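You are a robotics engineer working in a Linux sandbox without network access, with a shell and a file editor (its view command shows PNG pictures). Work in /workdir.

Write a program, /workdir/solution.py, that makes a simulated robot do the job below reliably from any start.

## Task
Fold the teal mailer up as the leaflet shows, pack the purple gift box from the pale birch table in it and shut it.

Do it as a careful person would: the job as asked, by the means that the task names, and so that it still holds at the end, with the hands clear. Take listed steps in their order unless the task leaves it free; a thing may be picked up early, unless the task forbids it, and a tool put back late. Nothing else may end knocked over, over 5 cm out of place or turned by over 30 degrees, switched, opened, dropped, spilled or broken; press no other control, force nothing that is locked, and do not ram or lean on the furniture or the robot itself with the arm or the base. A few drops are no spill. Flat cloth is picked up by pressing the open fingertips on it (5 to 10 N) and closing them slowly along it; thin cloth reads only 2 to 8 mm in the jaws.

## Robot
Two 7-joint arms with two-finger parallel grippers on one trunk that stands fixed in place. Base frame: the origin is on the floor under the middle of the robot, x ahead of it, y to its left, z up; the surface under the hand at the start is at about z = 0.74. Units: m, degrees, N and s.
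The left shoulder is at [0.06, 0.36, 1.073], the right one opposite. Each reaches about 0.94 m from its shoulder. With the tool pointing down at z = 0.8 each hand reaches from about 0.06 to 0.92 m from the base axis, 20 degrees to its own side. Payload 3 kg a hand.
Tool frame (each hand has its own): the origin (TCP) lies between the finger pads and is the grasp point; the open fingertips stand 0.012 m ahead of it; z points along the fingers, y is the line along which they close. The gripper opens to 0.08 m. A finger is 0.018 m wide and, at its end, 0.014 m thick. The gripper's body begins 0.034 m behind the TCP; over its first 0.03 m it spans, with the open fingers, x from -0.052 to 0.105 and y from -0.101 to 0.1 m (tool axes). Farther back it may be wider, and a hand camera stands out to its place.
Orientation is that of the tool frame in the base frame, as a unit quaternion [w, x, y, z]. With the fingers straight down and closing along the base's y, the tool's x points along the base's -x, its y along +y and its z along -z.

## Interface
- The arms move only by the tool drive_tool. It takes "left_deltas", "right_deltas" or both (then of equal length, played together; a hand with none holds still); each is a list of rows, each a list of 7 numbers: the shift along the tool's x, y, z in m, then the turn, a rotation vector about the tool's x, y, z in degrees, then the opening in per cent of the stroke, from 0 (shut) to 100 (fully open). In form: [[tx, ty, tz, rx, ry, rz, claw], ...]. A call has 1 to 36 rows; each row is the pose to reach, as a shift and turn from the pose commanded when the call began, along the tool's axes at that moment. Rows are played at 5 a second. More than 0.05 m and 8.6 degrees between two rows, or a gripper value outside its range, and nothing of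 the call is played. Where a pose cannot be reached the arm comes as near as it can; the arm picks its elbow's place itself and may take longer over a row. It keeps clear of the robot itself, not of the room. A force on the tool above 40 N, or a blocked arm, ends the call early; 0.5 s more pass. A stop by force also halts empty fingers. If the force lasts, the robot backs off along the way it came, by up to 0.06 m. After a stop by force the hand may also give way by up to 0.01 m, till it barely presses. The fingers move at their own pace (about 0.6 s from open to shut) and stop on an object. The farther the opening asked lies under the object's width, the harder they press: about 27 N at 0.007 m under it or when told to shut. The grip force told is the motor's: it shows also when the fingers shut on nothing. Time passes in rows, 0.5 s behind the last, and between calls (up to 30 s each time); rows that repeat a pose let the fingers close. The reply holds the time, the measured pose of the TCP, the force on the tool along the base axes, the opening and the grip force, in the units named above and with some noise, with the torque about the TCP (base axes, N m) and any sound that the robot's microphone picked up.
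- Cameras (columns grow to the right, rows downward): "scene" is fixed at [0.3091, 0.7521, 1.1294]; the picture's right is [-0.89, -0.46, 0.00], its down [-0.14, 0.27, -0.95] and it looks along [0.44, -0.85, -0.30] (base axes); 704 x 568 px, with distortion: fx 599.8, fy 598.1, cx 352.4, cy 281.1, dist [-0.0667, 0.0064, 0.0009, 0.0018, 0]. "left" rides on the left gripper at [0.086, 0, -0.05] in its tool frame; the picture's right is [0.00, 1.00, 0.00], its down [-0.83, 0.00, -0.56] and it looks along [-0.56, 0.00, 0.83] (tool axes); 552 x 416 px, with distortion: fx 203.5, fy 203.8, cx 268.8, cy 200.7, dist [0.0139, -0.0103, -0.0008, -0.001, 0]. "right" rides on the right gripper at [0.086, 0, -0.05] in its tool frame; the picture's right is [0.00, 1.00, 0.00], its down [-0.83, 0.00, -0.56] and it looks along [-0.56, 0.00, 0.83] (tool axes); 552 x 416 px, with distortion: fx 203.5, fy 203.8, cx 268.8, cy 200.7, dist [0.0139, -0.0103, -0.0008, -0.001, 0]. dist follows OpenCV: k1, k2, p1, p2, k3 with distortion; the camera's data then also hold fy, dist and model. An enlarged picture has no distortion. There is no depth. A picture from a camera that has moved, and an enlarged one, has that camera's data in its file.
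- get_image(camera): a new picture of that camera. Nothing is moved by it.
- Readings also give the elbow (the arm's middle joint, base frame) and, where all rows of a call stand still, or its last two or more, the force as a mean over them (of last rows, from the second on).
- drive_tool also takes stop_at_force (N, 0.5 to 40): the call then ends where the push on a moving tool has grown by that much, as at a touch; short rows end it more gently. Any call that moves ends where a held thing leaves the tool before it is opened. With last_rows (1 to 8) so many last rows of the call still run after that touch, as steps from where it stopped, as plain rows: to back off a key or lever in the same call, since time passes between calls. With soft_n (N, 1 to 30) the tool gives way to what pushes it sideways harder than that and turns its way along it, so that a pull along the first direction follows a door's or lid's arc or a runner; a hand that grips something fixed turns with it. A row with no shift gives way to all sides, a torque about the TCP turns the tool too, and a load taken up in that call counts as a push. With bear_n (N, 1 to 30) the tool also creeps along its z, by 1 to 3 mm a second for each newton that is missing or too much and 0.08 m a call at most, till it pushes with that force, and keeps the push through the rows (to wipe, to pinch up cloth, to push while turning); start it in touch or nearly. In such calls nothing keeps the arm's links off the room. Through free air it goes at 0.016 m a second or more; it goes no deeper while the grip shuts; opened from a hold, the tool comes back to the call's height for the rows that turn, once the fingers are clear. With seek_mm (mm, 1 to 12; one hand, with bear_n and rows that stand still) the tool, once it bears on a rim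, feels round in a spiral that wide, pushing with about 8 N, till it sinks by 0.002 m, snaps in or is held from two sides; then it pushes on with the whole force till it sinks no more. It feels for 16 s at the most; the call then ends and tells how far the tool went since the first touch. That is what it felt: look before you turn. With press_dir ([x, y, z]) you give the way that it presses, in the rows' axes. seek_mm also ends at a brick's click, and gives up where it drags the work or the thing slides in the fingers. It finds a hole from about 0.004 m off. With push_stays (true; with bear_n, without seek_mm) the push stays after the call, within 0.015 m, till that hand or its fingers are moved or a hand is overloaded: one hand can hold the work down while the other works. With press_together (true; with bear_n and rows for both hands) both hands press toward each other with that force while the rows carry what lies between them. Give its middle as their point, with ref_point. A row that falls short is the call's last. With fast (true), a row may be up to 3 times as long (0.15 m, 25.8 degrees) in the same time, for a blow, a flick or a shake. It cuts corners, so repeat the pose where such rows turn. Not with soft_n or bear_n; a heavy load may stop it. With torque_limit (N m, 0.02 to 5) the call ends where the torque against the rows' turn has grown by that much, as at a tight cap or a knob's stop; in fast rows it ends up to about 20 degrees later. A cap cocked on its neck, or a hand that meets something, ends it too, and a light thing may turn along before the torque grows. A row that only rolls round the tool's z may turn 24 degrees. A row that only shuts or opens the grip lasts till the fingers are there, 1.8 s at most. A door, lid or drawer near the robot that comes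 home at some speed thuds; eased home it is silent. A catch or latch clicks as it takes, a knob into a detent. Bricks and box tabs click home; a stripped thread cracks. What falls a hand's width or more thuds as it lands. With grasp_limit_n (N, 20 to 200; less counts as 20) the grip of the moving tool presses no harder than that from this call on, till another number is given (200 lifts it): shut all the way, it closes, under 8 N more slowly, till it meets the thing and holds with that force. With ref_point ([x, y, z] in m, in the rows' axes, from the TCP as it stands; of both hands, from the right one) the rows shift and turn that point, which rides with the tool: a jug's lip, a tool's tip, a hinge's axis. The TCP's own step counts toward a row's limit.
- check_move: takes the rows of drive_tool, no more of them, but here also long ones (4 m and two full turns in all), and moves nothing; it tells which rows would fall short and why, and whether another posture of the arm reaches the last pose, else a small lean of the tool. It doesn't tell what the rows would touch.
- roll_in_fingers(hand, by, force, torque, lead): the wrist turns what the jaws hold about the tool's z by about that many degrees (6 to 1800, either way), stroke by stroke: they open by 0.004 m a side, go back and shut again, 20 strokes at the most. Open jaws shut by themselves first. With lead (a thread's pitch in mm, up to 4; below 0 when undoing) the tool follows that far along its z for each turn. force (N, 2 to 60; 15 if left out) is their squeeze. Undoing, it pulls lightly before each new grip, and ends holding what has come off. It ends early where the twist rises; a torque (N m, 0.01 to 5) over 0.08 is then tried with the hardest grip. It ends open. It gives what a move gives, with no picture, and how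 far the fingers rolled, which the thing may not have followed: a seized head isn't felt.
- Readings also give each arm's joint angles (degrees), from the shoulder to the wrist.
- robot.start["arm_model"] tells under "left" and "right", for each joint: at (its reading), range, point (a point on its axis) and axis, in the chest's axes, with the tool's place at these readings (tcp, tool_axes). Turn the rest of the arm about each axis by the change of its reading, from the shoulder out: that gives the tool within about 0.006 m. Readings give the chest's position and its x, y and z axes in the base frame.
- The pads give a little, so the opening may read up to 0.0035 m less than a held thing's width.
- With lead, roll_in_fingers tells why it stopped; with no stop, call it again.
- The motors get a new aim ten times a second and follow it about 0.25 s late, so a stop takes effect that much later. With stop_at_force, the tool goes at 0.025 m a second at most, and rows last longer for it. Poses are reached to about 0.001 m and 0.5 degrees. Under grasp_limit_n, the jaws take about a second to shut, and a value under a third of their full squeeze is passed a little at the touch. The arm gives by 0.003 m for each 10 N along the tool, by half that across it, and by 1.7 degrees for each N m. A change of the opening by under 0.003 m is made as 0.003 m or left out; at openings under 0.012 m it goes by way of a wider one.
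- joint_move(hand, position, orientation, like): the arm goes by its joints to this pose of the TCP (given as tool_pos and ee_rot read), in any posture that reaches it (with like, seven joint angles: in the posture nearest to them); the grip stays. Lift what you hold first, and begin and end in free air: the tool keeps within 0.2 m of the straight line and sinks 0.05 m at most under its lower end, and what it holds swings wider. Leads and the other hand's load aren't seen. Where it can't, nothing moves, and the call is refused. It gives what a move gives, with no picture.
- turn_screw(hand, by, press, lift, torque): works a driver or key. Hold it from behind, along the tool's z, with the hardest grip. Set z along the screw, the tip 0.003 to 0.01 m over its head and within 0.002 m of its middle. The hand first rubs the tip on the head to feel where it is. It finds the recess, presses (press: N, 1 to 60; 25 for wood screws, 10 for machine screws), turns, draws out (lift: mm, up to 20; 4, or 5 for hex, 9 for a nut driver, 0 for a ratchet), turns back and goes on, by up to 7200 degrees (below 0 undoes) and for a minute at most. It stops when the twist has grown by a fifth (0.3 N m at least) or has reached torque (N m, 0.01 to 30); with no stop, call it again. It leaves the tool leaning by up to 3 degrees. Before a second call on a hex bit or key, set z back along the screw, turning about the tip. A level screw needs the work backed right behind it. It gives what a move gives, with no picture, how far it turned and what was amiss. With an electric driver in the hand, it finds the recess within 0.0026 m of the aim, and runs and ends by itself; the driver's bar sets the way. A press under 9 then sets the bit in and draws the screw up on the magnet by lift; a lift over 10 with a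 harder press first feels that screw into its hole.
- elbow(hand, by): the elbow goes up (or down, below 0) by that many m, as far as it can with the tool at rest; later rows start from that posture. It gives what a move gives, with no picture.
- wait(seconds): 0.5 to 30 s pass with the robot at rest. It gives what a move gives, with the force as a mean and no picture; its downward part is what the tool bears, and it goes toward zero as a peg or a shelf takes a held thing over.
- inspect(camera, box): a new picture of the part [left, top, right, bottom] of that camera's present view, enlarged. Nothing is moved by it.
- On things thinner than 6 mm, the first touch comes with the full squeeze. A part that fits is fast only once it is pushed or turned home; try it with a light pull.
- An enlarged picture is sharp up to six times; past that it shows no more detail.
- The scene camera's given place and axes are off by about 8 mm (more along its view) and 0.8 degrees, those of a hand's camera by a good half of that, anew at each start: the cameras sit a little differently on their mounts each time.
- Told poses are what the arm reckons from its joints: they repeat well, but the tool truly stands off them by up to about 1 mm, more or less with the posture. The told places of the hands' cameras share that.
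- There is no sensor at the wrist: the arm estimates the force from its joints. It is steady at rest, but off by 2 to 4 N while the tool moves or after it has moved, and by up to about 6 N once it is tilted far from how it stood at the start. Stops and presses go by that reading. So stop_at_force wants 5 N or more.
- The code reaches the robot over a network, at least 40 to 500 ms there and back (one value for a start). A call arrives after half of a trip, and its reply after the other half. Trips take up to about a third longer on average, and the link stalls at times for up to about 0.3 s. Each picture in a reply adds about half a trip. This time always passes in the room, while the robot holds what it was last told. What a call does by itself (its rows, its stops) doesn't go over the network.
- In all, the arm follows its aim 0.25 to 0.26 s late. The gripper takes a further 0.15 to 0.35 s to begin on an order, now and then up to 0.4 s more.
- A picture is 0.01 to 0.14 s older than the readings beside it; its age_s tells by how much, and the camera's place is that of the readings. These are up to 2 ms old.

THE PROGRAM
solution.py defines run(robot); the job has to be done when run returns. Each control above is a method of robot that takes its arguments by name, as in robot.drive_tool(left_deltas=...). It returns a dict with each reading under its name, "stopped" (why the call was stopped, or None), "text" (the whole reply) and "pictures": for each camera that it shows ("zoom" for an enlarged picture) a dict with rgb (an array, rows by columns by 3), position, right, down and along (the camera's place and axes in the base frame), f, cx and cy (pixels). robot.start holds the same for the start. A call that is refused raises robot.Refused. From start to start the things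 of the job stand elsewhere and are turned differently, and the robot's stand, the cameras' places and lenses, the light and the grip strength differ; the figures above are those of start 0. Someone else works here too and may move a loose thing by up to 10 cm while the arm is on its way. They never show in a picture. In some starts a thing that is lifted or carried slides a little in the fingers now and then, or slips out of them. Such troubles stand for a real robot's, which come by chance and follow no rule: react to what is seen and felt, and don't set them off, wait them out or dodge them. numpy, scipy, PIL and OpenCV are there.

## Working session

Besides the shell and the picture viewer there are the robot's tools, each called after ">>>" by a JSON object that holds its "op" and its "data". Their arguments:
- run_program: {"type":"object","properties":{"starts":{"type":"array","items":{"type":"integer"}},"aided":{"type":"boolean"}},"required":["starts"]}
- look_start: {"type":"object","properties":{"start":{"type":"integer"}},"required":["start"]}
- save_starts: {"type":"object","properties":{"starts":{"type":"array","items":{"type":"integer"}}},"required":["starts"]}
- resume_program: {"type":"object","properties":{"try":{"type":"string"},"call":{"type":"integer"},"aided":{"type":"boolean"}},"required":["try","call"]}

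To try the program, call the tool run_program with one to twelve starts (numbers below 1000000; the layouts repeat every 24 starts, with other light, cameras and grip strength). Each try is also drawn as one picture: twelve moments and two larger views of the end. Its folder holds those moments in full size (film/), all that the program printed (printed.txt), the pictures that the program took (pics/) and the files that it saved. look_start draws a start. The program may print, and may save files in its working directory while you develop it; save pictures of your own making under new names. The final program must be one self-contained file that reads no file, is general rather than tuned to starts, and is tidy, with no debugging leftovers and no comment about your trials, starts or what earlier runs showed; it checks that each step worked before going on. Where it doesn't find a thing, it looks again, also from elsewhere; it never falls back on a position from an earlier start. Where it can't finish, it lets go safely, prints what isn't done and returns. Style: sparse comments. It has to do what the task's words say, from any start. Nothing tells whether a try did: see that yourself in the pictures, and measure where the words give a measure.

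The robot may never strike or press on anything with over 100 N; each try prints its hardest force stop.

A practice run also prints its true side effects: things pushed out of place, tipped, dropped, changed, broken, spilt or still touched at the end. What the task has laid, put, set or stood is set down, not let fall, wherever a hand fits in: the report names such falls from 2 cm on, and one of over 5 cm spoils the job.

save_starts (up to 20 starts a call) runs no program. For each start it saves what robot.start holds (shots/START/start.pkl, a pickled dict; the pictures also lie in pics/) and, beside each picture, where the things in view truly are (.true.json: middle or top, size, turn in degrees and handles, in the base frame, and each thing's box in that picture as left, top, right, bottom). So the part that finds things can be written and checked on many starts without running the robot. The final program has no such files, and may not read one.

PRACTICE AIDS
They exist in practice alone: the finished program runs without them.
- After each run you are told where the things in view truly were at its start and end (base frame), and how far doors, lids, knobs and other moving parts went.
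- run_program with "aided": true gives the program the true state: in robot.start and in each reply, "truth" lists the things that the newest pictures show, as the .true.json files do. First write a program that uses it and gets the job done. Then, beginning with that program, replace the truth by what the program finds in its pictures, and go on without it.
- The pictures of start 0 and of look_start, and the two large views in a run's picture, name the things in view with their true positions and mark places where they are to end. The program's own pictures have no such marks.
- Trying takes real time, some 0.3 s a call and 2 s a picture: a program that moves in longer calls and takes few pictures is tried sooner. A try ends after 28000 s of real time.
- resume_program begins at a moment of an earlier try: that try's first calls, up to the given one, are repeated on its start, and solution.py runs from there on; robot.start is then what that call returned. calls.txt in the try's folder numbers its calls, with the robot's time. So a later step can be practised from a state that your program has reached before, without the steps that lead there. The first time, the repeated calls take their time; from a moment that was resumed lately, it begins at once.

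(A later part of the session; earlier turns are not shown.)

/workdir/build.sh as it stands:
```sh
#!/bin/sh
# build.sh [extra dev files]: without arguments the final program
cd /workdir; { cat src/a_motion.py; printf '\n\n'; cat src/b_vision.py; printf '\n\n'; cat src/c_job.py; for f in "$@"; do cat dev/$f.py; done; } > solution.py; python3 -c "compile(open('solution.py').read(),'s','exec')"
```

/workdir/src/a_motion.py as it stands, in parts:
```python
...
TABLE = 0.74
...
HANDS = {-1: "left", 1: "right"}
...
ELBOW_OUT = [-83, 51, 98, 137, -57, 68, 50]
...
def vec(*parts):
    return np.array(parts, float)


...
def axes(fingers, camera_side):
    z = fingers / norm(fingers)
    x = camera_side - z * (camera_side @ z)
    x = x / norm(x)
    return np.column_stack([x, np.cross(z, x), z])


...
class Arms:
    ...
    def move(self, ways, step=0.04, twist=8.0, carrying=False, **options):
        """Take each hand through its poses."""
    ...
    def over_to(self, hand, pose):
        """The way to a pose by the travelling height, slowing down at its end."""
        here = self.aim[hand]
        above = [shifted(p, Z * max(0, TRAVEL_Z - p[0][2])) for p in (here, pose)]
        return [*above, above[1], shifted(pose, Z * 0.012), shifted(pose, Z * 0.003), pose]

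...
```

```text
truly, at the end (base frame, m): teal mailer middle [0.585, -0.015, 0.741], turned -86.0 degrees; gift box middle [0.587, -0.016, 0.752], turned -86.0 degrees; teal mailer inside top [0.589, -0.014, 0.742], turned -86.0 degrees; teal mailer right wall top middle [0.592, -0.098, 0.785], turned to 87.1 degrees (shut 90.0, open 0.0); teal mailer left wall top middle [0.579, 0.069, 0.785], turned to 89.4 degrees (shut 90.0, open 0.0); teal mailer right outer wall middle [0.592, -0.1, 0.763], turned to 89.4 degrees (shut 90.0, open 0.0); teal mailer right lid wing middle [0.59, -0.091, 0.767], turned to 93.8 degrees (shut 90.0, open 0.0); teal mailer right inner wall middle [0.591, -0.095, 0.764], turned to 92.0 degrees (shut 90.0, open 0.0); teal mailer left outer wall middle [0.579, 0.071, 0.763], turned to 89.4 degrees (shut 90.0, open 0.0); teal mailer left inner wall middle [0.58, 0.066, 0.764], turned to 89.6 degrees (shut 90.0, open 0.0); teal mailer left lid wing middle [0.579, 0.059, 0.768], turned to 103.3 degrees (shut 90.0, open 0.0); gift box middle [0.69, -0.18, 0.75], turned 3.0 degrees; teal mailer lid middle [0.586, -0.014, 0.783], turned to 91.4 degrees (shut 90.0, open 0.0); teal mailer front wall middle [0.534, -0.018, 0.763], turned to 89.4 degrees (shut 90.0, open 0.0); teal mailer tuck flap middle [0.536, -0.018, 0.762], turned to 87.9 degrees (shut 90.0, open 0.0); teal mailer back wall middle [0.636, -0.011, 0.763], turned to 90.9 degrees (shut 90.0, open 0.0)
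truly, parts that move: teal mailer front wall turns from 90 (shut) to 0 (open) degrees: 0 at the start, 0 to 141.4 on the way, 89.4 at the end; teal mailer left front ear turns from 90 (shut) to 0 (open) degrees: -0 at the start, -8.3 to 142 on the way, 89.4 at the end; teal mailer right front ear turns from 90 (shut) to 0 (open) degrees: -0 at the start, -8.3 to 142.5 on the way, 89.4 at the end; teal mailer left outer wall turns from 90 (shut) to 0 (open) degrees: -0 at the start, -0 to 90.5 on the way, 89.4 at the end; teal mailer right outer wall turns from 90 (shut) to 0 (open) degrees: -0 at the start, -0 to 90.5 on the way, 89.4 at the end; teal mailer left wall top turns from 90 (shut) to 0 (open) degrees: 0 at the start, -0.2 to 98.1 on the way, 89.4 at the end; teal mailer right wall top turns from 90 (shut) to 0 (open) degrees: 0 at the start, -0.2 to 91.5 on the way, 87.1 at the end; teal mailer left inner wall turns from 90 (shut) to 0 (open) degrees: 0 at the start, 0 to 106.6 on the way, 89.6 at the end
Done: the mailer is folded, packed and shut.

start 115: the program ran to its end; ended at 834 s after 298 calls; force stops 0; side effects: none; picture: runs/096_start115/film.png
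truly, at the start (base frame, m): teal mailer middle [0.615, 0.209, 0.741], turned -94.0 degrees; gift box middle [0.604, -0.027, 0.75], turned 128.0 degrees; teal mailer inside top [0.619, 0.209, 0.742], turned -94.0 degrees; teal mailer left front ear middle [0.552, 0.319, 0.741], turned to -0.0 degrees (shut 90.0, open 0.0); teal mailer front wall middle [0.543, 0.214, 0.741], turned to 0.0 degrees (shut 90.0, open 0.0); teal mailer right inner wall middle [0.603, 0.053, 0.741], turned to 0.0 degrees (shut 90.0, open 0.0); teal mailer right front ear middle [0.536, 0.109, 0.741], turned to -0.0 degrees (shut 90.0, open 0.0); teal mailer right wall top middle [0.605, 0.077, 0.741], turned to 0.0 degrees (shut 90.0, open 0.0); teal mailer left outer wall middle [0.623, 0.316, 0.741], turned to -0.0 degrees (shut 90.0, open 0.0); teal mailer left wall top middle [0.625, 0.341, 0.741], turned to 0.0 degrees (shut 90.0, open 0.0); teal mailer left inner wall middle [0.627, 0.364, 0.741], turned to 0.0 degrees (shut 90.0, open 0.0); teal mailer right outer wall middle [0.607, 0.101, 0.741], turned to -0.0 degrees (shut 90.0, open 0.0); teal mailer left back ear middle [0.694, 0.308, 0.741], turned to 0.0 degrees (shut 90.0, open 0.0); gift box middle [0.69, -0.18, 0.75], turned 3.0 degrees; teal mailer right back ear middle [0.678, 0.099, 0.741], turned to 0.0 degrees (shut 90.0, open 0.0); teal mailer back wall middle [0.688, 0.203, 0.741], turned to -0.0 degrees (shut 90.0, open 0.0)
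truly, at the end (base frame, m): teal mailer middle [0.585, -0.017, 0.741], turned -84.0 degrees; gift box middle [0.585, -0.018, 0.752], turned 96.0 degrees; teal mailer inside top [0.589, -0.016, 0.742], turned -84.0 degrees; teal mailer right wall top middle [0.594, -0.1, 0.785], turned to 88.3 degrees (shut 90.0, open 0.0); teal mailer left wall top middle [0.576, 0.067, 0.785], turned to 88.8 degrees (shut 90.0, open 0.0); teal mailer right outer wall middle [0.594, -0.102, 0.763], turned to 89.4 degrees (shut 90.0, open 0.0); teal mailer right lid wing middle [0.592, -0.093, 0.767], turned to 95.2 degrees (shut 90.0, open 0.0); teal mailer right inner wall middle [0.594, -0.097, 0.764], turned to 90.8 degrees (shut 90.0, open 0.0); teal mailer left outer wall middle [0.576, 0.069, 0.763], turned to 89.4 degrees (shut 90.0, open 0.0); teal mailer left inner wall middle [0.576, 0.064, 0.764], turned to 90.2 degrees (shut 90.0, open 0.0); teal mailer left lid wing middle [0.575, 0.056, 0.768], turned to 103.4 degrees (shut 90.0, open 0.0); gift box middle [0.69, -0.18, 0.75], turned 3.0 degrees; teal mailer lid middle [0.585, -0.017, 0.783], turned to 91.4 degrees (shut 90.0, open 0.0); teal mailer front wall middle [0.534, -0.022, 0.763], turned to 89.4 degrees (shut 90.0, open 0.0); teal mailer tuck flap middle [0.536, -0.022, 0.762], turned to 88.0 degrees (shut 90.0, open 0.0); teal mailer back wall middle [0.635, -0.011, 0.763], turned to 91.0 degrees (shut 90.0, open 0.0)
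truly, parts that move: teal mailer left front ear turns from 90 (shut) to 0 (open) degrees: -0 at the start, -8.6 to 142.9 on the way, 89.4 at the end; teal mailer front wall turns from 90 (shut) to 0 (open) degrees: 0 at the start, 0 to 141.6 on the way, 89.4 at the end; teal mailer right inner wall turns from 90 (shut) to 0 (open) degrees: 0 at the start, 0 to 107.2 on the way, 90.8 at the end; teal mailer right front ear turns from 90 (shut) to 0 (open) degrees: -0 at the start, -8.6 to 139.1 on the way, 89.4 at the end; teal mailer right wall top turns from 90 (shut) to 0 (open) degrees: 0 at the start, -0.2 to 97.7 on the way, 88.3 at the end; teal mailer left outer wall turns from 90 (shut) to 0 (open) degrees: -0 at the start, -0 to 90.6 on the way, 89.4 at the end; teal mailer left wall top turns from 90 (shut) to 0 (open) degrees: 0 at the start, -0.2 to 100.4 on the way, 88.8 at the end; teal mailer left inner wall turns from 90 (shut) to 0 (open) degrees: 0 at the start, 0 to 106.4 on the way, 90.2 at the end
Done: the mailer is folded, packed and shut.

start 116: the program ran to its end; ended at 786 s after 305 calls; force stops 0; side effects: none; picture: runs/096_start116/film.png
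truly, at the start (base frame, m): teal mailer middle [0.676, 0.162, 0.741], turned -62.0 degrees; gift box middle [0.573, -0.083, 0.75], turned -140.0 degrees; teal mailer inside top [0.679, 0.164, 0.742], turned -62.0 degrees; gift box middle [0.69, -0.23, 0.75], turned 3.0 degrees; teal mailer left front ear middle [0.563, 0.221, 0.741], turned to -0.0 degrees (shut 90.0, open 0.0); teal mailer left inner wall middle [0.602, 0.299, 0.741], turned to 0.0 degrees (shut 90.0, open 0.0); teal mailer left wall top middle [0.613, 0.278, 0.741], turned to 0.0 degrees (shut 90.0, open 0.0); teal mailer left outer wall middle [0.625, 0.257, 0.741], turned to -0.0 degrees (shut 90.0, open 0.0); teal mailer front wall middle [0.612, 0.127, 0.741], turned to 0.0 degrees (shut 90.0, open 0.0); teal mailer right front ear middle [0.662, 0.035, 0.741], turned to -0.0 degrees (shut 90.0, open 0.0); teal mailer left back ear middle [0.689, 0.288, 0.741], turned to 0.0 degrees (shut 90.0, open 0.0); teal mailer right inner wall middle [0.749, 0.024, 0.741], turned to 0.0 degrees (shut 90.0, open 0.0); teal mailer right wall top middle [0.738, 0.045, 0.741], turned to 0.0 degrees (shut 90.0, open 0.0); teal mailer right outer wall middle [0.727, 0.067, 0.741], turned to -0.0 degrees (shut 90.0, open 0.0); teal mailer back wall middle [0.74, 0.196, 0.741], turned to -0.0 degrees (shut 90.0, open 0.0); gift box middle [0.69, 0.45, 0.75], turned 5.0 degrees
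truly, at the end (base frame, m): teal mailer middle [0.58, -0.011, 0.741], turned -84.0 degrees; gift box middle [0.58, -0.012, 0.752], turned -84.0 degrees; teal mailer inside top [0.584, -0.01, 0.742], turned -84.0 degrees; teal mailer right wall top middle [0.588, -0.094, 0.785], turned to 89.0 degrees (shut 90.0, open 0.0); teal mailer left wall top middle [0.572, 0.073, 0.785], turned to 89.3 degrees (shut 90.0, open 0.0); teal mailer right outer wall middle [0.588, -0.096, 0.763], turned to 89.4 degrees (shut 90.0, open 0.0); teal mailer right lid wing middle [0.586, -0.087, 0.767], turned to 94.7 degrees (shut 90.0, open 0.0); teal mailer right inner wall middle [0.588, -0.091, 0.764], turned to 90.1 degrees (shut 90.0, open 0.0); teal mailer left outer wall middle [0.572, 0.075, 0.763], turned to 89.4 degrees (shut 90.0, open 0.0); teal mailer left inner wall middle [0.572, 0.07, 0.764], turned to 89.8 degrees (shut 90.0, open 0.0); teal mailer left lid wing middle [0.571, 0.063, 0.768], turned to 103.4 degrees (shut 90.0, open 0.0); gift box middle [0.69, -0.23, 0.75], turned 3.0 degrees; teal mailer lid middle [0.58, -0.011, 0.783], turned to 91.3 degrees (shut 90.0, open 0.0); teal mailer front wall middle [0.529, -0.016, 0.763], turned to 89.4 degrees (shut 90.0, open 0.0); teal mailer tuck flap middle [0.531, -0.016, 0.762], turned to 88.1 degrees (shut 90.0, open 0.0); teal mailer back wall middle [0.63, -0.006, 0.763], turned to 91.0 degrees (shut 90.0, open 0.0)
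truly, parts that move: teal mailer left front ear turns from 90 (shut) to 0 (open) degrees: -0 at the start, -8.8 to 145.7 on the way, 89.4 at the end; teal mailer left inner wall turns from 90 (shut) to 0 (open) degrees: 0 at the start, 0 to 103.9 on the way, 89.8 at the end; teal mailer left wall top turns from 90 (shut) to 0 (open) degrees: 0 at the start, -0.2 to 99.8 on the way, 89.3 at the end; teal mailer left outer wall turns from 90 (shut) to 0 (open) degrees: -0 at the start, -0 to 90.6 on the way, 89.4 at the end; teal mailer front wall turns from 90 (shut) to 0 (open) degrees: 0 at the start, 0 to 141.7 on the way, 89.4 at the end; teal mailer right front ear turns from 90 (shut) to 0 (open) degrees: -0 at the start, -8.8 to 142.3 on the way, 89.4 at the end; teal mailer left back ear turns from 90 (shut) to 0 (open) degrees: 0 at the start, -1.4 to 142.2 on the way, 89.4 at the end; teal mailer right inner wall turns from 90 (shut) to 0 (open) degrees: 0 at the start, 0 to 108.3 on the way, 90.1 at the end
Setback while trying to put the gift box aside: stopped in row 12 (right hand): the held thing left the tool; the commanded pose is now the measured one
Done: the mailer is folded, packed and shut.

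start 117: the program ran to its end; ended at 747 s after 286 calls; force stops 0; side effects: none; picture: runs/096_start117/film.png
truly, at the start (base frame, m): teal mailer middle [0.624, 0.11, 0.741], turned 129.0 degrees; gift box middle [0.685, -0.158, 0.75], turned -94.0 degrees; teal mailer inside top [0.621, 0.107, 0.742], turned 129.0 degrees; teal mailer right inner wall middle [0.526, 0.231, 0.741], turned to 0.0 degrees (shut 90.0, open 0.0); teal mailer right front ear middle [0.613, 0.236, 0.741], turned to -0.0 degrees (shut 90.0, open 0.0); teal mailer right wall top middle [0.541, 0.212, 0.741], turned to 0.0 degrees (shut 90.0, open 0.0); teal mailer right outer wall middle [0.556, 0.193, 0.741], turned to -0.0 degrees (shut 90.0, open 0.0); gift box middle [0.69, -0.28, 0.75], turned 3.0 degrees; gift box middle [0.69, 0.4, 0.75], turned 5.0 degrees; teal mailer right back ear middle [0.502, 0.146, 0.741], turned to 0.0 degrees (shut 90.0, open 0.0); teal mailer left lid wing middle [0.568, -0.056, 0.741], turned to 0.0 degrees (shut 90.0, open 0.0); teal mailer left back ear middle [0.635, -0.017, 0.741], turned to 0.0 degrees (shut 90.0, open 0.0); teal mailer front wall middle [0.68, 0.155, 0.741], turned to 0.0 degrees (shut 90.0, open 0.0); teal mailer left inner wall middle [0.722, -0.012, 0.741], turned to -0.0 degrees (shut 90.0, open 0.0); teal mailer left wall top middle [0.707, 0.007, 0.741], turned to -0.0 degrees (shut 90.0, open 0.0); teal mailer left outer wall middle [0.692, 0.026, 0.741], turned to -0.0 degrees (shut 90.0, open 0.0)
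truly, at the end (base frame, m): teal mailer middle [0.583, -0.012, 0.741], turned -85.0 degrees; gift box middle [0.583, -0.014, 0.752], turned -85.0 degrees; teal mailer inside top [0.587, -0.012, 0.742], turned -85.0 degrees; teal mailer right wall top middle [0.59, -0.096, 0.785], turned to 88.1 degrees (shut 90.0, open 0.0); teal mailer left wall top middle [0.575, 0.071, 0.785], turned to 87.9 degrees (shut 90.0, open 0.0); teal mailer right outer wall middle [0.591, -0.098, 0.763], turned to 89.4 degrees (shut 90.0, open 0.0); teal mailer right lid wing middle [0.588, -0.088, 0.767], turned to 94.7 degrees (shut 90.0, open 0.0); teal mailer right inner wall middle [0.59, -0.093, 0.764], turned to 90.9 degrees (shut 90.0, open 0.0); teal mailer left outer wall middle [0.575, 0.073, 0.763], turned to 89.4 degrees (shut 90.0, open 0.0); teal mailer left inner wall middle [0.575, 0.068, 0.764], turned to 91.2 degrees (shut 90.0, open 0.0); gift box middle [0.69, -0.28, 0.75], turned 3.0 degrees; teal mailer left lid wing middle [0.574, 0.061, 0.768], turned to 103.4 degrees (shut 90.0, open 0.0); teal mailer lid middle [0.583, -0.012, 0.783], turned to 91.1 degrees (shut 90.0, open 0.0); teal mailer front wall middle [0.532, -0.017, 0.763], turned to 89.3 degrees (shut 90.0, open 0.0); teal mailer tuck flap middle [0.534, -0.017, 0.762], turned to 88.3 degrees (shut 90.0, open 0.0); gift box middle [0.69, 0.4, 0.75], turned 5.0 degrees
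truly, parts that move: teal mailer right inner wall turns from 90 (shut) to 0 (open) degrees: 0 at the start, 0 to 105.7 on the way, 90.9 at the end; teal mailer right front ear turns from 90 (shut) to 0 (open) degrees: -0 at the start, -8.9 to 141.4 on the way, 89.4 at the end; teal mailer right wall top turns from 90 (shut) to 0 (open) degrees: 0 at the start, -0.2 to 93.2 on the way, 88.1 at the end; teal mailer right outer wall turns from 90 (shut) to 0 (open) degrees: -0 at the start, -0 to 90.5 on the way, 89.4 at the end; teal mailer right back ear turns from 90 (shut) to 0 (open) degrees: 0 at the start, 0 to 142.7 on the way, 89.4 at the end; teal mailer left lid wing turns from 90 (shut) to 0 (open) degrees: 0 at the start, -9.8 to 172 on the way, 103.4 at the end; teal mailer left back ear turns from 90 (shut) to 0 (open) degrees: 0 at the start, 0 to 142.8 on the way, 89.4 at the end; teal mailer front wall turns from 90 (shut) to 0 (open) degrees: 0 at the start, 0 to 141.7 on the way, 89.3 at the end
Done: the mailer is folded, packed and shut.

start 118: the program ran to its end; ended at 791 s after 332 calls; force stops 0; side effects: none; picture: runs/096_start118/film.png
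truly, at the start (base frame, m): teal mailer middle [0.719, 0.241, 0.741], turned -174.0 degrees; gift box middle [0.712, -0.061, 0.75], turned 170.0 degrees; teal mailer inside top [0.72, 0.237, 0.742], turned -174.0 degrees; gift box middle [0.79, -0.18, 0.75], turned 3.0 degrees; teal mailer tuck flap middle [0.742, 0.028, 0.741], turned to -0.0 degrees (shut 90.0, open 0.0); teal mailer right front ear middle [0.607, 0.301, 0.741], turned to -0.0 degrees (shut 90.0, open 0.0); teal mailer right lid wing middle [0.642, 0.084, 0.741], turned to 0.0 degrees (shut 90.0, open 0.0); teal mailer right inner wall middle [0.564, 0.224, 0.741], turned to -0.0 degrees (shut 90.0, open 0.0); teal mailer right wall top middle [0.588, 0.227, 0.741], turned to -0.0 degrees (shut 90.0, open 0.0); teal mailer right outer wall middle [0.612, 0.229, 0.741], turned to -0.0 degrees (shut 90.0, open 0.0); teal mailer lid middle [0.735, 0.097, 0.741], turned to -0.0 degrees (shut 90.0, open 0.0); teal mailer right back ear middle [0.622, 0.159, 0.741], turned to 0.0 degrees (shut 90.0, open 0.0); teal mailer front wall middle [0.712, 0.313, 0.741], turned to 0.0 degrees (shut 90.0, open 0.0); teal mailer back wall middle [0.727, 0.168, 0.741], turned to -0.0 degrees (shut 90.0, open 0.0); teal mailer left lid wing middle [0.828, 0.104, 0.741], turned to 0.0 degrees (shut 90.0, open 0.0); teal mailer left front ear middle [0.816, 0.323, 0.741], turned to -0.0 degrees (shut 90.0, open 0.0)
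truly, at the end (base frame, m): teal mailer middle [0.66, -0.014, 0.741], turned -85.0 degrees; gift box middle [0.658, -0.014, 0.752], turned -85.0 degrees; teal mailer inside top [0.664, -0.014, 0.742], turned -85.0 degrees; teal mailer right wall top middle [0.667, -0.098, 0.785], turned to 88.3 degrees (shut 90.0, open 0.0); teal mailer left wall top middle [0.653, 0.069, 0.785], turned to 89.2 degrees (shut 90.0, open 0.0); teal mailer right outer wall middle [0.667, -0.1, 0.763], turned to 89.4 degrees (shut 90.0, open 0.0); teal mailer right lid wing middle [0.665, -0.09, 0.767], turned to 93.9 degrees (shut 90.0, open 0.0); teal mailer right inner wall middle [0.667, -0.095, 0.764], turned to 90.8 degrees (shut 90.0, open 0.0); teal mailer left outer wall middle [0.652, 0.072, 0.763], turned to 89.4 degrees (shut 90.0, open 0.0); teal mailer left inner wall middle [0.653, 0.066, 0.764], turned to 89.9 degrees (shut 90.0, open 0.0); teal mailer left lid wing middle [0.652, 0.059, 0.768], turned to 103.3 degrees (shut 90.0, open 0.0); gift box middle [0.79, -0.18, 0.75], turned 3.0 degrees; teal mailer lid middle [0.66, -0.014, 0.783], turned to 91.5 degrees (shut 90.0, open 0.0); teal mailer front wall middle [0.609, -0.019, 0.763], turned to 89.4 degrees (shut 90.0, open 0.0); teal mailer tuck flap middle [0.611, -0.019, 0.762], turned to 87.9 degrees (shut 90.0, open 0.0); teal mailer back wall middle [0.71, -0.01, 0.763], turned to 90.9 degrees (shut 90.0, open 0.0)
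truly, parts that move: teal mailer tuck flap turns from 90 (shut) to 0 (open) degrees: -0 at the start, -0 to 127.7 on the way, 87.9 at the end; teal mailer right front ear turns from 90 (shut) to 0 (open) degrees: -0 at the start, -7.7 to 143.9 on the way, 89.4 at the end; teal mailer right lid wing turns from 90 (shut) to 0 (open) degrees: 0 at the start, -0.1 to 172 on the way, 93.9 at the end; teal mailer right inner wall turns from 90 (shut) to 0 (open) degrees: -0 at the start, -0 to 108.8 on the way, 90.8 at the end; teal mailer right wall top turns from 90 (shut) to 0 (open) degrees: -0 at the start, -0.2 to 88.5 on the way, 88.3 at the end; teal mailer right outer wall turns from 90 (shut) to 0 (open) degrees: -0 at the start, -0 to 90.6 on the way, 89.4 at the end; teal mailer lid turns from 90 (shut) to 0 (open) degrees: -0 at the start, -79.6 to 91.5 on the way, 91.5 at the end; teal mailer right back ear turns from 90 (shut) to 0 (open) degrees: 0 at the start, 0 to 143.6 on the way, 89.4 at the end
Done: the mailer is folded, packed and shut.

start 119: the program ran to its end; ended at 3 s after 2 calls; force stops 0; side effects: none; picture: runs/096_start119/film.png
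truly, at the start (base frame, m): teal mailer middle [0.681, 0.177, 0.741], turned 11.0 degrees; gift box middle [0.609, -0.098, 0.75], turned 49.0 degrees; teal mailer inside top [0.68, 0.181, 0.742], turned 11.0 degrees; teal mailer left lid wing middle [0.56, 0.303, 0.741], turned to 0.0 degrees (shut 90.0, open 0.0); teal mailer left back ear middle [0.564, 0.226, 0.741], turned to 0.0 degrees (shut 90.0, open 0.0); gift box middle [0.69, -0.23, 0.75], turned 3.0 degrees; teal mailer left inner wall middle [0.528, 0.146, 0.741], turned to 0.0 degrees (shut 90.0, open 0.0); teal mailer left front ear middle [0.592, 0.086, 0.741], turned to -0.0 degrees (shut 90.0, open 0.0); teal mailer left wall top middle [0.551, 0.151, 0.741], turned to 0.0 degrees (shut 90.0, open 0.0); teal mailer left outer wall middle [0.575, 0.155, 0.741], turned to -0.0 degrees (shut 90.0, open 0.0); teal mailer lid middle [0.652, 0.319, 0.741], turned to -0.0 degrees (shut 90.0, open 0.0); teal mailer back wall middle [0.666, 0.248, 0.741], turned to -0.0 degrees (shut 90.0, open 0.0); teal mailer front wall middle [0.695, 0.105, 0.741], turned to 0.0 degrees (shut 90.0, open 0.0); teal mailer tuck flap middle [0.639, 0.386, 0.741], turned to -0.0 degrees (shut 90.0, open 0.0); gift box middle [0.69, 0.45, 0.75], turned 5.0 degrees; teal mailer right lid wing middle [0.743, 0.34, 0.741], turned to 0.0 degrees (shut 90.0, open 0.0)
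truly, at the end (base frame, m): teal mailer middle [0.681, 0.177, 0.741], turned 11.0 degrees; gift box middle [0.609, -0.098, 0.75], turned 49.0 degrees; teal mailer inside top [0.68, 0.181, 0.742], turned 11.0 degrees; teal mailer left lid wing middle [0.56, 0.303, 0.741], turned to 0.0 degrees (shut 90.0, open 0.0); teal mailer left back ear middle [0.564, 0.226, 0.741], turned to 0.0 degrees (shut 90.0, open 0.0); teal mailer lid middle [0.652, 0.319, 0.741], turned to -0.0 degrees (shut 90.0, open 0.0); teal mailer tuck flap middle [0.639, 0.386, 0.741], turned to -0.0 degrees (shut 90.0, open 0.0); gift box middle [0.69, -0.23, 0.75], turned 3.0 degrees; teal mailer left wall top middle [0.551, 0.151, 0.741], turned to 0.0 degrees (shut 90.0, open 0.0); teal mailer left inner wall middle [0.528, 0.146, 0.741], turned to 0.0 degrees (shut 90.0, open 0.0); teal mailer left outer wall middle [0.575, 0.155, 0.741], turned to -0.0 degrees (shut 90.0, open 0.0); teal mailer back wall middle [0.666, 0.248, 0.741], turned to -0.0 degrees (shut 90.0, open 0.0); gift box middle [0.69, 0.45, 0.75], turned 5.0 degrees; teal mailer left front ear middle [0.592, 0.086, 0.741], turned to -0.0 degrees (shut 90.0, open 0.0); teal mailer right lid wing middle [0.743, 0.34, 0.741], turned to 0.0 degrees (shut 90.0, open 0.0); teal mailer right back ear middle [0.77, 0.268, 0.741], turned to 0.0 degrees (shut 90.0, open 0.0)
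truly, parts that move: teal mailer left lid wing turns from 90 (shut) to 0 (open) degrees: 0 at the start, 0 to 0 on the way, 0 at the end; teal mailer left back ear turns from 90 (shut) to 0 (open) degrees: 0 at the start, 0 to 0 on the way, 0 at the end; teal mailer left inner wall turns from 90 (shut) to 0 (open) degrees: 0 at the start, 0 to 0 on the way, 0 at the end; teal mailer left front ear turns from 90 (shut) to 0 (open) degrees: -0 at the start, -0 to -0 on the way, -0 at the end; teal mailer left wall top turns from 90 (shut) to 0 (open) degrees: 0 at the start, 0 to 0 on the way, 0 at the end; teal mailer left outer wall turns from 90 (shut) to 0 (open) degrees: -0 at the start, -0 to -0 on the way, -0 at the end; teal mailer lid turns from 90 (shut) to 0 (open) degrees: -0 at the start, -0 to -0 on the way, -0 at the end; teal mailer back wall turns from 90 (shut) to 0 (open) degrees: -0 at the start, -0 to -0 on the way, -0 at the end
Not finished: it found no way there; nothing moved.

start 120: the program ran to its end; ended at 880 s after 292 calls; force stops 0; side effects: none; picture: runs/096_start120/film.png
truly, at the start (base frame, m): teal mailer middle [0.604, 0.042, 0.741], turned -89.0 degrees; gift box middle [0.67, -0.192, 0.75], turned -89.0 degrees; teal mailer inside top [0.608, 0.042, 0.742], turned -89.0 degrees; teal mailer left inner wall middle [0.602, 0.198, 0.741], turned to 0.0 degrees (shut 90.0, open 0.0); teal mailer left wall top middle [0.602, 0.174, 0.741], turned to 0.0 degrees (shut 90.0, open 0.0); teal mailer left outer wall middle [0.603, 0.15, 0.741], turned to -0.0 degrees (shut 90.0, open 0.0); teal mailer left front ear middle [0.531, 0.146, 0.741], turned to -0.0 degrees (shut 90.0, open 0.0); teal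 mailer right inner wall middle [0.605, -0.114, 0.741], turned to 0.0 degrees (shut 90.0, open 0.0); teal mailer right front ear middle [0.533, -0.064, 0.741], turned to -0.0 degrees (shut 90.0, open 0.0); teal mailer right wall top middle [0.605, -0.091, 0.741], turned to 0.0 degrees (shut 90.0, open 0.0); teal mailer left back ear middle [0.674, 0.147, 0.741], turned to 0.0 degrees (shut 90.0, open 0.0); teal mailer right outer wall middle [0.605, -0.066, 0.741], turned to -0.0 degrees (shut 90.0, open 0.0); gift box middle [0.69, 0.4, 0.75], turned 5.0 degrees; gift box middle [0.69, -0.28, 0.75], turned 3.0 degrees; teal mailer front wall middle [0.531, 0.041, 0.741], turned to 0.0 degrees (shut 90.0, open 0.0); teal mailer left lid wing middle [0.75, 0.136, 0.741], turned to 0.0 degrees (shut 90.0, open 0.0)
truly, at the end (base frame, m): teal mailer middle [0.583, -0.016, 0.741], turned -86.0 degrees; gift box middle [0.584, -0.017, 0.752], turned -86.0 degrees; teal mailer inside top [0.587, -0.016, 0.742], turned -86.0 degrees; teal mailer right wall top middle [0.59, -0.099, 0.785], turned to 88.6 degrees (shut 90.0, open 0.0); teal mailer left wall top middle [0.577, 0.068, 0.785], turned to 89.7 degrees (shut 90.0, open 0.0); teal mailer right outer wall middle [0.59, -0.102, 0.763], turned to 89.4 degrees (shut 90.0, open 0.0); teal mailer right lid wing middle [0.588, -0.092, 0.767], turned to 95.2 degrees (shut 90.0, open 0.0); teal mailer right inner wall middle [0.589, -0.097, 0.764], turned to 90.5 degrees (shut 90.0, open 0.0); teal mailer left outer wall middle [0.577, 0.07, 0.763], turned to 89.4 degrees (shut 90.0, open 0.0); gift box middle [0.69, -0.28, 0.75], turned 3.0 degrees; teal mailer left inner wall middle [0.578, 0.065, 0.764], turned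 to 89.4 degrees (shut 90.0, open 0.0); teal mailer left lid wing middle [0.577, 0.058, 0.768], turned to 103.3 degrees (shut 90.0, open 0.0); teal mailer lid middle [0.584, -0.016, 0.783], turned to 91.5 degrees (shut 90.0, open 0.0); teal mailer front wall middle [0.532, -0.02, 0.763], turned to 89.4 degrees (shut 90.0, open 0.0); teal mailer tuck flap middle [0.535, -0.02, 0.762], turned to 87.9 degrees (shut 90.0, open 0.0); gift box middle [0.69, 0.4, 0.75], turned 5.0 degrees
truly, parts that move: teal mailer left inner wall turns from 90 (shut) to 0 (open) degrees: 0 at the start, 0 to 105.5 on the way, 89.4 at the end; teal mailer left wall top turns from 90 (shut) to 0 (open) degrees: 0 at the start, -0.2 to 100.1 on the way, 89.7 at the end; teal mailer left outer wall turns from 90 (shut) to 0 (open) degrees: -0 at the start, -0 to 90.6 on the way, 89.4 at the end; teal mailer left front ear turns from 90 (shut) to 0 (open) degrees: -0 at the start, -9.3 to 143.6 on the way, 89.4 at the end; teal mailer right inner wall turns from 90 (shut) to 0 (open) degrees: 0 at the start, 0 to 108.1 on the way, 90.5 at the end; teal mailer right front ear turns from 90 (shut) to 0 (open) degrees: -0 at the start, -9.3 to 144.1 on the way, 89.4 at the end; teal mailer right wall top turns from 90 (shut) to 0 (open) degrees: 0 at the start, -0.2 to 99.5 on the way, 88.6 at the end; teal mailer left back ear turns from 90 (shut) to 0 (open) degrees: 0 at the start, 0 to 142.2 on the way, 89.4 at the end
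Done: the mailer is folded, packed and shut.

start 121: the program ran to its end; ended at 713 s after 290 calls; force stops 0; side effects: none; picture: runs/096_start121/film.png
truly, at the start (base frame, m): teal mailer middle [0.751, 0.249, 0.741], turned 45.0 degrees; gift box middle [0.746, -0.054, 0.75], turned -58.0 degrees; teal mailer inside top [0.748, 0.252, 0.742], turned 45.0 degrees; teal mailer left lid wing middle [0.581, 0.289, 0.741], turned to 0.0 degrees (shut 90.0, open 0.0); teal mailer left back ear middle [0.626, 0.226, 0.741], turned to 0.0 degrees (shut 90.0, open 0.0); teal mailer tuck flap middle [0.601, 0.402, 0.741], turned to -0.0 degrees (shut 90.0, open 0.0); teal mailer lid middle [0.65, 0.352, 0.741], turned to -0.0 degrees (shut 90.0, open 0.0); teal mailer left inner wall middle [0.64, 0.14, 0.741], turned to 0.0 degrees (shut 90.0, open 0.0); teal mailer back wall middle [0.7, 0.301, 0.741], turned to -0.0 degrees (shut 90.0, open 0.0); teal mailer left wall top middle [0.657, 0.156, 0.741], turned to 0.0 degrees (shut 90.0, open 0.0); teal mailer left outer wall middle [0.674, 0.173, 0.741], turned to -0.0 degrees (shut 90.0, open 0.0); teal mailer left front ear middle [0.726, 0.125, 0.741], turned to -0.0 degrees (shut 90.0, open 0.0); teal mailer right lid wing middle [0.714, 0.42, 0.741], turned to 0.0 degrees (shut 90.0, open 0.0); gift box middle [0.79, -0.18, 0.75], turned 3.0 degrees; teal mailer right back ear middle [0.776, 0.374, 0.741], turned to 0.0 degrees (shut 90.0, open 0.0); teal mailer front wall middle [0.802, 0.197, 0.741], turned to 0.0 degrees (shut 90.0, open 0.0)
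truly, at the end (base frame, m): teal mailer middle [0.662, -0.014, 0.741], turned -84.0 degrees; gift box middle [0.662, -0.015, 0.752], turned -83.0 degrees; teal mailer inside top [0.666, -0.014, 0.742], turned -84.0 degrees; teal mailer right wall top middle [0.671, -0.097, 0.785], turned to 87.4 degrees (shut 90.0, open 0.0); teal mailer left wall top middle [0.652, 0.069, 0.785], turned to 89.1 degrees (shut 90.0, open 0.0); teal mailer right outer wall middle [0.671, -0.1, 0.763], turned to 89.4 degrees (shut 90.0, open 0.0); teal mailer right lid wing middle [0.669, -0.09, 0.767], turned to 94.1 degrees (shut 90.0, open 0.0); teal mailer right inner wall middle [0.671, -0.095, 0.764], turned to 91.6 degrees (shut 90.0, open 0.0); teal mailer left outer wall middle [0.652, 0.071, 0.763], turned to 89.4 degrees (shut 90.0, open 0.0); teal mailer left inner wall middle [0.652, 0.066, 0.764], turned to 89.9 degrees (shut 90.0, open 0.0); teal mailer left lid wing middle [0.652, 0.059, 0.768], turned to 103.3 degrees (shut 90.0, open 0.0); gift box middle [0.79, -0.18, 0.75], turned 3.0 degrees; teal mailer lid middle [0.662, -0.014, 0.783], turned to 91.4 degrees (shut 90.0, open 0.0); teal mailer front wall middle [0.611, -0.02, 0.763], turned to 89.4 degrees (shut 90.0, open 0.0); teal mailer tuck flap middle [0.613, -0.02, 0.762], turned to 87.9 degrees (shut 90.0, open 0.0); teal mailer back wall middle [0.712, -0.008, 0.763], turned to 90.9 degrees (shut 90.0, open 0.0)
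truly, parts that move: teal mailer left lid wing turns from 90 (shut) to 0 (open) degrees: 0 at the start, -9.6 to 172 on the way, 103.3 at the end; teal mailer left back ear turns from 90 (shut) to 0 (open) degrees: 0 at the start, 0 to 142 on the way, 89.4 at the end; teal mailer tuck flap turns from 90 (shut) to 0 (open) degrees: -0 at the start, -0 to 131.6 on the way, 87.9 at the end; teal mailer lid turns from 90 (shut) to 0 (open) degrees: -0 at the start, -79.8 to 91.5 on the way, 91.4 at the end; teal mailer left inner wall turns from 90 (shut) to 0 (open) degrees: 0 at the start, 0 to 99.7 on the way, 89.9 at the end; teal mailer back wall turns from 90 (shut) to 0 (open) degrees: -0 at the start, -0.1 to 135.3 on the way, 90.9 at the end; teal mailer left wall top turns from 90 (shut) to 0 (open) degrees: 0 at the start, -0.2 to 99.3 on the way, 89.1 at the end; teal mailer left outer wall turns from 90 (shut) to 0 (open) degrees: -0 at the start, -0 to 90.6 on the way, 89.4 at the end
Done: the mailer is folded, packed and shut.

start 122: the program ran to its end; ended at 777 s after 294 calls; force stops 0; side effects: none; picture: runs/096_start122/film.png
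truly, at the start (base frame, m): teal mailer middle [0.643, 0.185, 0.741], turned -90.0 degrees; gift box middle [0.714, -0.098, 0.75], turned -50.0 degrees; teal mailer inside top [0.647, 0.185, 0.742], turned -90.0 degrees; teal mailer left inner wall middle [0.643, 0.341, 0.741], turned to 0.0 degrees (shut 90.0, open 0.0); teal mailer left front ear middle [0.571, 0.29, 0.741], turned to -0.0 degrees (shut 90.0, open 0.0); teal mailer left wall top middle [0.643, 0.318, 0.741], turned to 0.0 degrees (shut 90.0, open 0.0); gift box middle [0.69, 0.45, 0.75], turned 5.0 degrees; teal mailer left outer wall middle [0.643, 0.293, 0.741], turned to -0.0 degrees (shut 90.0, open 0.0); gift box middle [0.69, -0.23, 0.75], turned 3.0 degrees; teal mailer left back ear middle [0.714, 0.291, 0.741], turned to 0.0 degrees (shut 90.0, open 0.0); teal mailer front wall middle [0.57, 0.185, 0.741], turned to 0.0 degrees (shut 90.0, open 0.0); teal mailer right inner wall middle [0.643, 0.029, 0.741], turned to 0.0 degrees (shut 90.0, open 0.0); teal mailer left lid wing middle [0.79, 0.279, 0.741], turned to 0.0 degrees (shut 90.0, open 0.0); teal mailer back wall middle [0.716, 0.185, 0.741], turned to -0.0 degrees (shut 90.0, open 0.0); teal mailer right wall top middle [0.643, 0.053, 0.741], turned to 0.0 degrees (shut 90.0, open 0.0); teal mailer right front ear middle [0.572, 0.08, 0.741], turned to -0.0 degrees (shut 90.0, open 0.0)
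truly, at the end (base frame, m): teal mailer middle [0.585, -0.015, 0.741], turned -84.0 degrees; gift box middle [0.587, -0.016, 0.752], turned -83.0 degrees; teal mailer inside top [0.589, -0.015, 0.742], turned -84.0 degrees; teal mailer right wall top middle [0.594, -0.099, 0.785], turned to 86.4 degrees (shut 90.0, open 0.0); teal mailer left wall top middle [0.577, 0.068, 0.785], turned to 89.6 degrees (shut 90.0, open 0.0); teal mailer right front ear middle [0.565, -0.101, 0.762], turned to 89.4 degrees (shut 90.0, open 0.0); teal mailer right outer wall middle [0.594, -0.101, 0.763], turned to 89.4 degrees (shut 90.0, open 0.0); teal mailer right lid wing middle [0.592, -0.091, 0.767], turned to 94.6 degrees (shut 90.0, open 0.0); teal mailer right inner wall middle [0.594, -0.096, 0.764], turned to 92.6 degrees (shut 90.0, open 0.0); teal mailer left outer wall middle [0.576, 0.07, 0.763], turned to 89.4 degrees (shut 90.0, open 0.0); gift box middle [0.69, -0.23, 0.75], turned 3.0 degrees; teal mailer left inner wall middle [0.577, 0.065, 0.764], turned to 89.5 degrees (shut 90.0, open 0.0); teal mailer left lid wing middle [0.576, 0.058, 0.768], turned to 103.3 degrees (shut 90.0, open 0.0); teal mailer lid middle [0.586, -0.015, 0.783], turned to 91.4 degrees (shut 90.0, open 0.0); teal mailer front wall middle [0.534, -0.021, 0.763], turned to 89.4 degrees (shut 90.0, open 0.0); teal mailer tuck flap middle [0.536, -0.021, 0.762], turned to 88.0 degrees (shut 90.0, open 0.0)
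truly, parts that move: teal mailer left inner wall turns from 90 (shut) to 0 (open) degrees: 0 at the start, 0 to 104.2 on the way, 89.5 at the end; teal mailer left front ear turns from 90 (shut) to 0 (open) degrees: -0 at the start, -10.2 to 143.3 on the way, 89.4 at the end; teal mailer left wall top turns from 90 (shut) to 0 (open) degrees: 0 at the start, -0.2 to 100 on the way, 89.6 at the end; teal mailer left outer wall turns from 90 (shut) to 0 (open) degrees: -0 at the start, -0 to 90.6 on the way, 89.4 at the end; teal mailer left back ear turns from 90 (shut) to 0 (open) degrees: 0 at the start, 0 to 143 on the way, 89.4 at the end; teal mailer front wall turns from 90 (shut) to 0 (open) degrees: 0 at the start, 0 to 142.4 on the way, 89.4 at the end; teal mailer right inner wall turns from 90 (shut) to 0 (open) degrees: 0 at the start, 0 to 106.7 on the way, 92.6 at the end; teal mailer left lid wing turns from 90 (shut) to 0 (open) degrees: 0 at the start, -10.8 to 172 on the way, 103.3 at the end
Done: the mailer is folded, packed and shut.

start 123: the program ran to its end; ended at 713 s after 294 calls; force stops 0; side effects: none; picture: runs/096_start123/film.png
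truly, at the start (base frame, m): teal mailer middle [0.704, 0.171, 0.741], turned 41.0 degrees; gift box middle [0.688, -0.11, 0.75], turned 160.0 degrees; teal mailer inside top [0.701, 0.174, 0.742], turned 41.0 degrees; gift box middle [0.74, -0.28, 0.75], turned 3.0 degrees; teal mailer left lid wing middle [0.537, 0.222, 0.741], turned to 0.0 degrees (shut 90.0, open 0.0); teal mailer tuck flap middle [0.565, 0.333, 0.741], turned to -0.0 degrees (shut 90.0, open 0.0); teal mailer lid middle [0.609, 0.281, 0.741], turned to -0.0 degrees (shut 90.0, open 0.0); teal mailer left back ear middle [0.578, 0.157, 0.741], turned to 0.0 degrees (shut 90.0, open 0.0); teal mailer back wall middle [0.656, 0.226, 0.741], turned to -0.0 degrees (shut 90.0, open 0.0); teal mailer left front ear middle [0.671, 0.048, 0.741], turned to -0.0 degrees (shut 90.0, open 0.0); teal mailer left outer wall middle [0.622, 0.101, 0.741], turned to -0.0 degrees (shut 90.0, open 0.0); teal mailer left wall top middle [0.603, 0.085, 0.741], turned to 0.0 degrees (shut 90.0, open 0.0); teal mailer right lid wing middle [0.678, 0.344, 0.741], turned to 0.0 degrees (shut 90.0, open 0.0); teal mailer left inner wall middle [0.585, 0.069, 0.741], turned to 0.0 degrees (shut 90.0, open 0.0); teal mailer right back ear middle [0.737, 0.294, 0.741], turned to 0.0 degrees (shut 90.0, open 0.0); gift box middle [0.74, 0.4, 0.75], turned 5.0 degrees
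truly, at the end (base frame, m): teal mailer middle [0.628, -0.015, 0.741], turned -86.0 degrees; gift box middle [0.629, -0.015, 0.752], turned 94.0 degrees; teal mailer inside top [0.632, -0.015, 0.742], turned -86.0 degrees; teal mailer right wall top middle [0.634, -0.099, 0.785], turned to 87.8 degrees (shut 90.0, open 0.0); teal mailer left wall top middle [0.622, 0.068, 0.785], turned to 93.8 degrees (shut 90.0, open 0.0); teal mailer right outer wall middle [0.634, -0.101, 0.763], turned to 89.4 degrees (shut 90.0, open 0.0); teal mailer right lid wing middle [0.632, -0.091, 0.767], turned to 94.3 degrees (shut 90.0, open 0.0); teal mailer right inner wall middle [0.634, -0.096, 0.764], turned to 91.2 degrees (shut 90.0, open 0.0); teal mailer left outer wall middle [0.622, 0.071, 0.763], turned to 89.4 degrees (shut 90.0, open 0.0); teal mailer left inner wall middle [0.622, 0.066, 0.763], turned to 85.3 degrees (shut 90.0, open 0.0); gift box middle [0.74, -0.28, 0.75], turned 3.0 degrees; teal mailer left lid wing middle [0.621, 0.058, 0.768], turned to 103.2 degrees (shut 90.0, open 0.0); teal mailer lid middle [0.628, -0.015, 0.783], turned to 91.5 degrees (shut 90.0, open 0.0); teal mailer front wall middle [0.577, -0.019, 0.763], turned to 89.4 degrees (shut 90.0, open 0.0); teal mailer tuck flap middle [0.579, -0.019, 0.762], turned to 87.9 degrees (shut 90.0, open 0.0); gift box middle [0.74, 0.4, 0.75], turned 5.0 degrees
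truly, parts that move: teal mailer left lid wing turns from 90 (shut) to 0 (open) degrees: 0 at the start, -9.5 to 172 on the way, 103.2 at the end; teal mailer tuck flap turns from 90 (shut) to 0 (open) degrees: -0 at the start, -0 to 132 on the way, 87.9 at the end; teal mailer lid turns from 90 (shut) to 0 (open) degrees: -0 at the start, -80 to 91.5 on the way, 91.5 at the end; teal mailer left back ear turns from 90 (shut) to 0 (open) degrees: 0 at the start, 0 to 142 on the way, 89.4 at the end; teal mailer back wall turns from 90 (shut) to 0 (open) degrees: -0 at the start, -0 to 135.7 on the way, 90.9 at the end; teal mailer left front ear turns from 90 (shut) to 0 (open) degrees: -0 at the start, -9.5 to 143.1 on the way, 89.4 at the end; teal mailer left outer wall turns from 90 (shut) to 0 (open) degrees: -0 at the start, -0 to 90.6 on the way, 89.4 at the end; teal mailer left wall top turns from 90 (shut) to 0 (open) degrees: 0 at the start, -0.2 to 98.4 on the way, 93.8 at the end
Done: the mailer is folded, packed and shut.
```

```bash
cd /workdir; cut -c1-420 runs/096_start119/calls.txt; echo; cut -c1-200 runs/096_start113/calls.txt | tail -42; echo; grep -c joint_move runs/09[56]_start*/calls.txt | sed 's/.*start//;s/.calls.txt//' | tr '\n' ' '
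```

```text
1 2.0 s drive_tool

201 529.0 s joint_move
202 530.0 s joint_move
203 530.1 s inspect
204 530.4 s inspect
205 532.7 s drive_tool
206 532.8 s inspect
207 535.5 s drive_tool
208 540.1 s drive_tool
209 542.5 s drive_tool
210 544.5 s drive_tool
211 546.8 s drive_tool
212 547.8 s drive_tool
213 551.4 s drive_tool
214 551.6 s inspect
215 551.8 s inspect
216 557.4 s drive_tool
217 562.7 s drive_tool
218 565.8 s joint_move
219 568.2 s joint_move
220 568.3 s inspect
221 568.6 s inspect
222 570.9 s drive_tool
223 571.0 s inspect
224 573.9 s drive_tool
225 579.6 s drive_tool
226 584.9 s drive_tool
227 587.3 s joint_move
228 589.7 s joint_move
229 589.8 s inspect
230 590.0 s inspect
231 593.2 s drive_tool
232 593.3 s inspect
233 596.8 s drive_tool
234 602.5 s drive_tool
235 607.7 s drive_tool
236 610.2 s joint_move
237 612.6 s joint_move
238 612.7 s inspect
239 613.0 s inspect
240 615.3 s drive_tool
241 615.5 s inspect
242 618.2 s drive_tool

100:11 101:11 102:12 103:14 104:12 105:14 106:18 107:13 108:9 109:13 110:15 111:14 112:13 113:16 114:11 115:10 116:13 117:9 118:15 119:0 120:11 121:15 122:9 123:14 
```

```bash
cd /workdir; for d in runs/094_start*; do grep -A1 "== bend the wings" $d/log.txt | tail -1 | grep -o "q=\[[^]]*\]" | tr '\n' ' '; echo; done; grep "^#[1-5] " runs/094_start24/log.txt | cut -c1-260; ls dev
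```

```text
q=[-50  77  63 104  16  46  88] q=[-52  80  64 106  12  45  91] 
q=[-44  81  63  92  14  51  91] q=[-45  82  64  92  11  50  92] 
q=[-44  82  64  92  12  51  92] q=[-45  82  64  93  11  50  92] 
q=[-44  80  63  92  14  51  91] q=[-45  82  64  93  11  50  93] 
q=[-50  78  63 104  15  46  88] q=[-52  80  64 105  12  44  90] 
q=[-50  78  63 104  15  46  89] q=[-50  80  64 104  12  46  92] 
#1 t=1.7 drive n=5 l p=[0.5197 0.3001 1.0303] F=[0.5, -0.8, 0.7] w=0.0 g=21.6 q=[  4 -12   3 138   1  54   6] r p=[ 0.5202 -0.2198  1.0306] F=[0.4, -0.3, -0.7] w=0.0 g=18.7 q=[ 11  -9   6 135   1  54  16] 
#2 t=5.6 joint n=0 l p=[0.5201 0.3004 1.0304] F=[-0.3, -0.9, 0.6] w=0.0 g=21.9 q=[-90  50 107 134 -50  74  45] 
#3 t=9.4 joint n=0 r p=[ 0.5202 -0.2199  1.03  ] F=[-1.0, -0.3, 0.2] w=0.0 g=18.3 q=[-78  47 105 131 -48  72  52] 
brief.py
chk.py
dry.py
e1.py
e10.py
e11.py
e12.py
e13.py
e14.py
e15.py
e16.py
e17.py
e18.py
e19.py
e2.py
e20.py
e21.py
e22.py
e23.py
e24.py
e25.py
e26.py
e27.py
e28.py
e29.py
e3.py
e30.py
e4.py
e5.py
e6.py
e7.py
e8.py
e9.py
final_v1.py
geo.py
ikx.py
lg.sh
lib0.py
lib1.py
lib2.py
lib3.py
lib4.py
mkres.py
mont.py
obs.py
ortho.py
res.py
selfc.py
selfc2.py
sub.py
sum.py
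t_all.py
t_drag.py
t_fit.py
t_res.py
t_room.py
t_survey.py
tail.py
x.py
x_drop.py
```

```bash
cd /workdir; cat > dev/x.py <<'EOF'
def main(job):
    A = job.arms; R = job.robot
    import json
    log("start q", R.start["left_joint angles"], R.start["right_joint angles"], R.start["left_tool_pos"], R.start["right_tool_pos"])
    for h in HANDS.values(): log(h, json.dumps(R.start["arm_model"][h], default=lambda o: np.asarray(o).tolist())[:1500])
    def jm(hand, pos, like):
        x, y, z, w = Rotation.from_matrix(axes(-Z, -X)).as_quat()
        try:
            R.joint_move(hand=hand, position=list(pos), orientation=[w, x, y, z], like=like); log("   probe ok", hand, pos, like); return True
        except R.Refused as e: log("   probe refused", hand, pos, like, e); return False
    poses = {hand: (vec(0.52, 0.04 - side * 0.26, TABLE + 0.29), axes(-Z, -X), 0.0) for side, hand in HANDS.items()}
    A.move({hand: A.over_to(hand, pose)[:2] + [pose] for hand, pose in poses.items()})
    for hand in HANDS.values():
        p = poses[hand][0].tolist()
        for k in range(3):
            if jm(hand, p, ELBOW_OUT): break
        else:
            q = vec(*A.reply[hand + "_joint angles"])
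            jm(hand, p, ((q + ELBOW_OUT) / 2).tolist()); jm(hand, p, ELBOW_OUT)
EOF
./build.sh tail x
```

```text
(no output)
```

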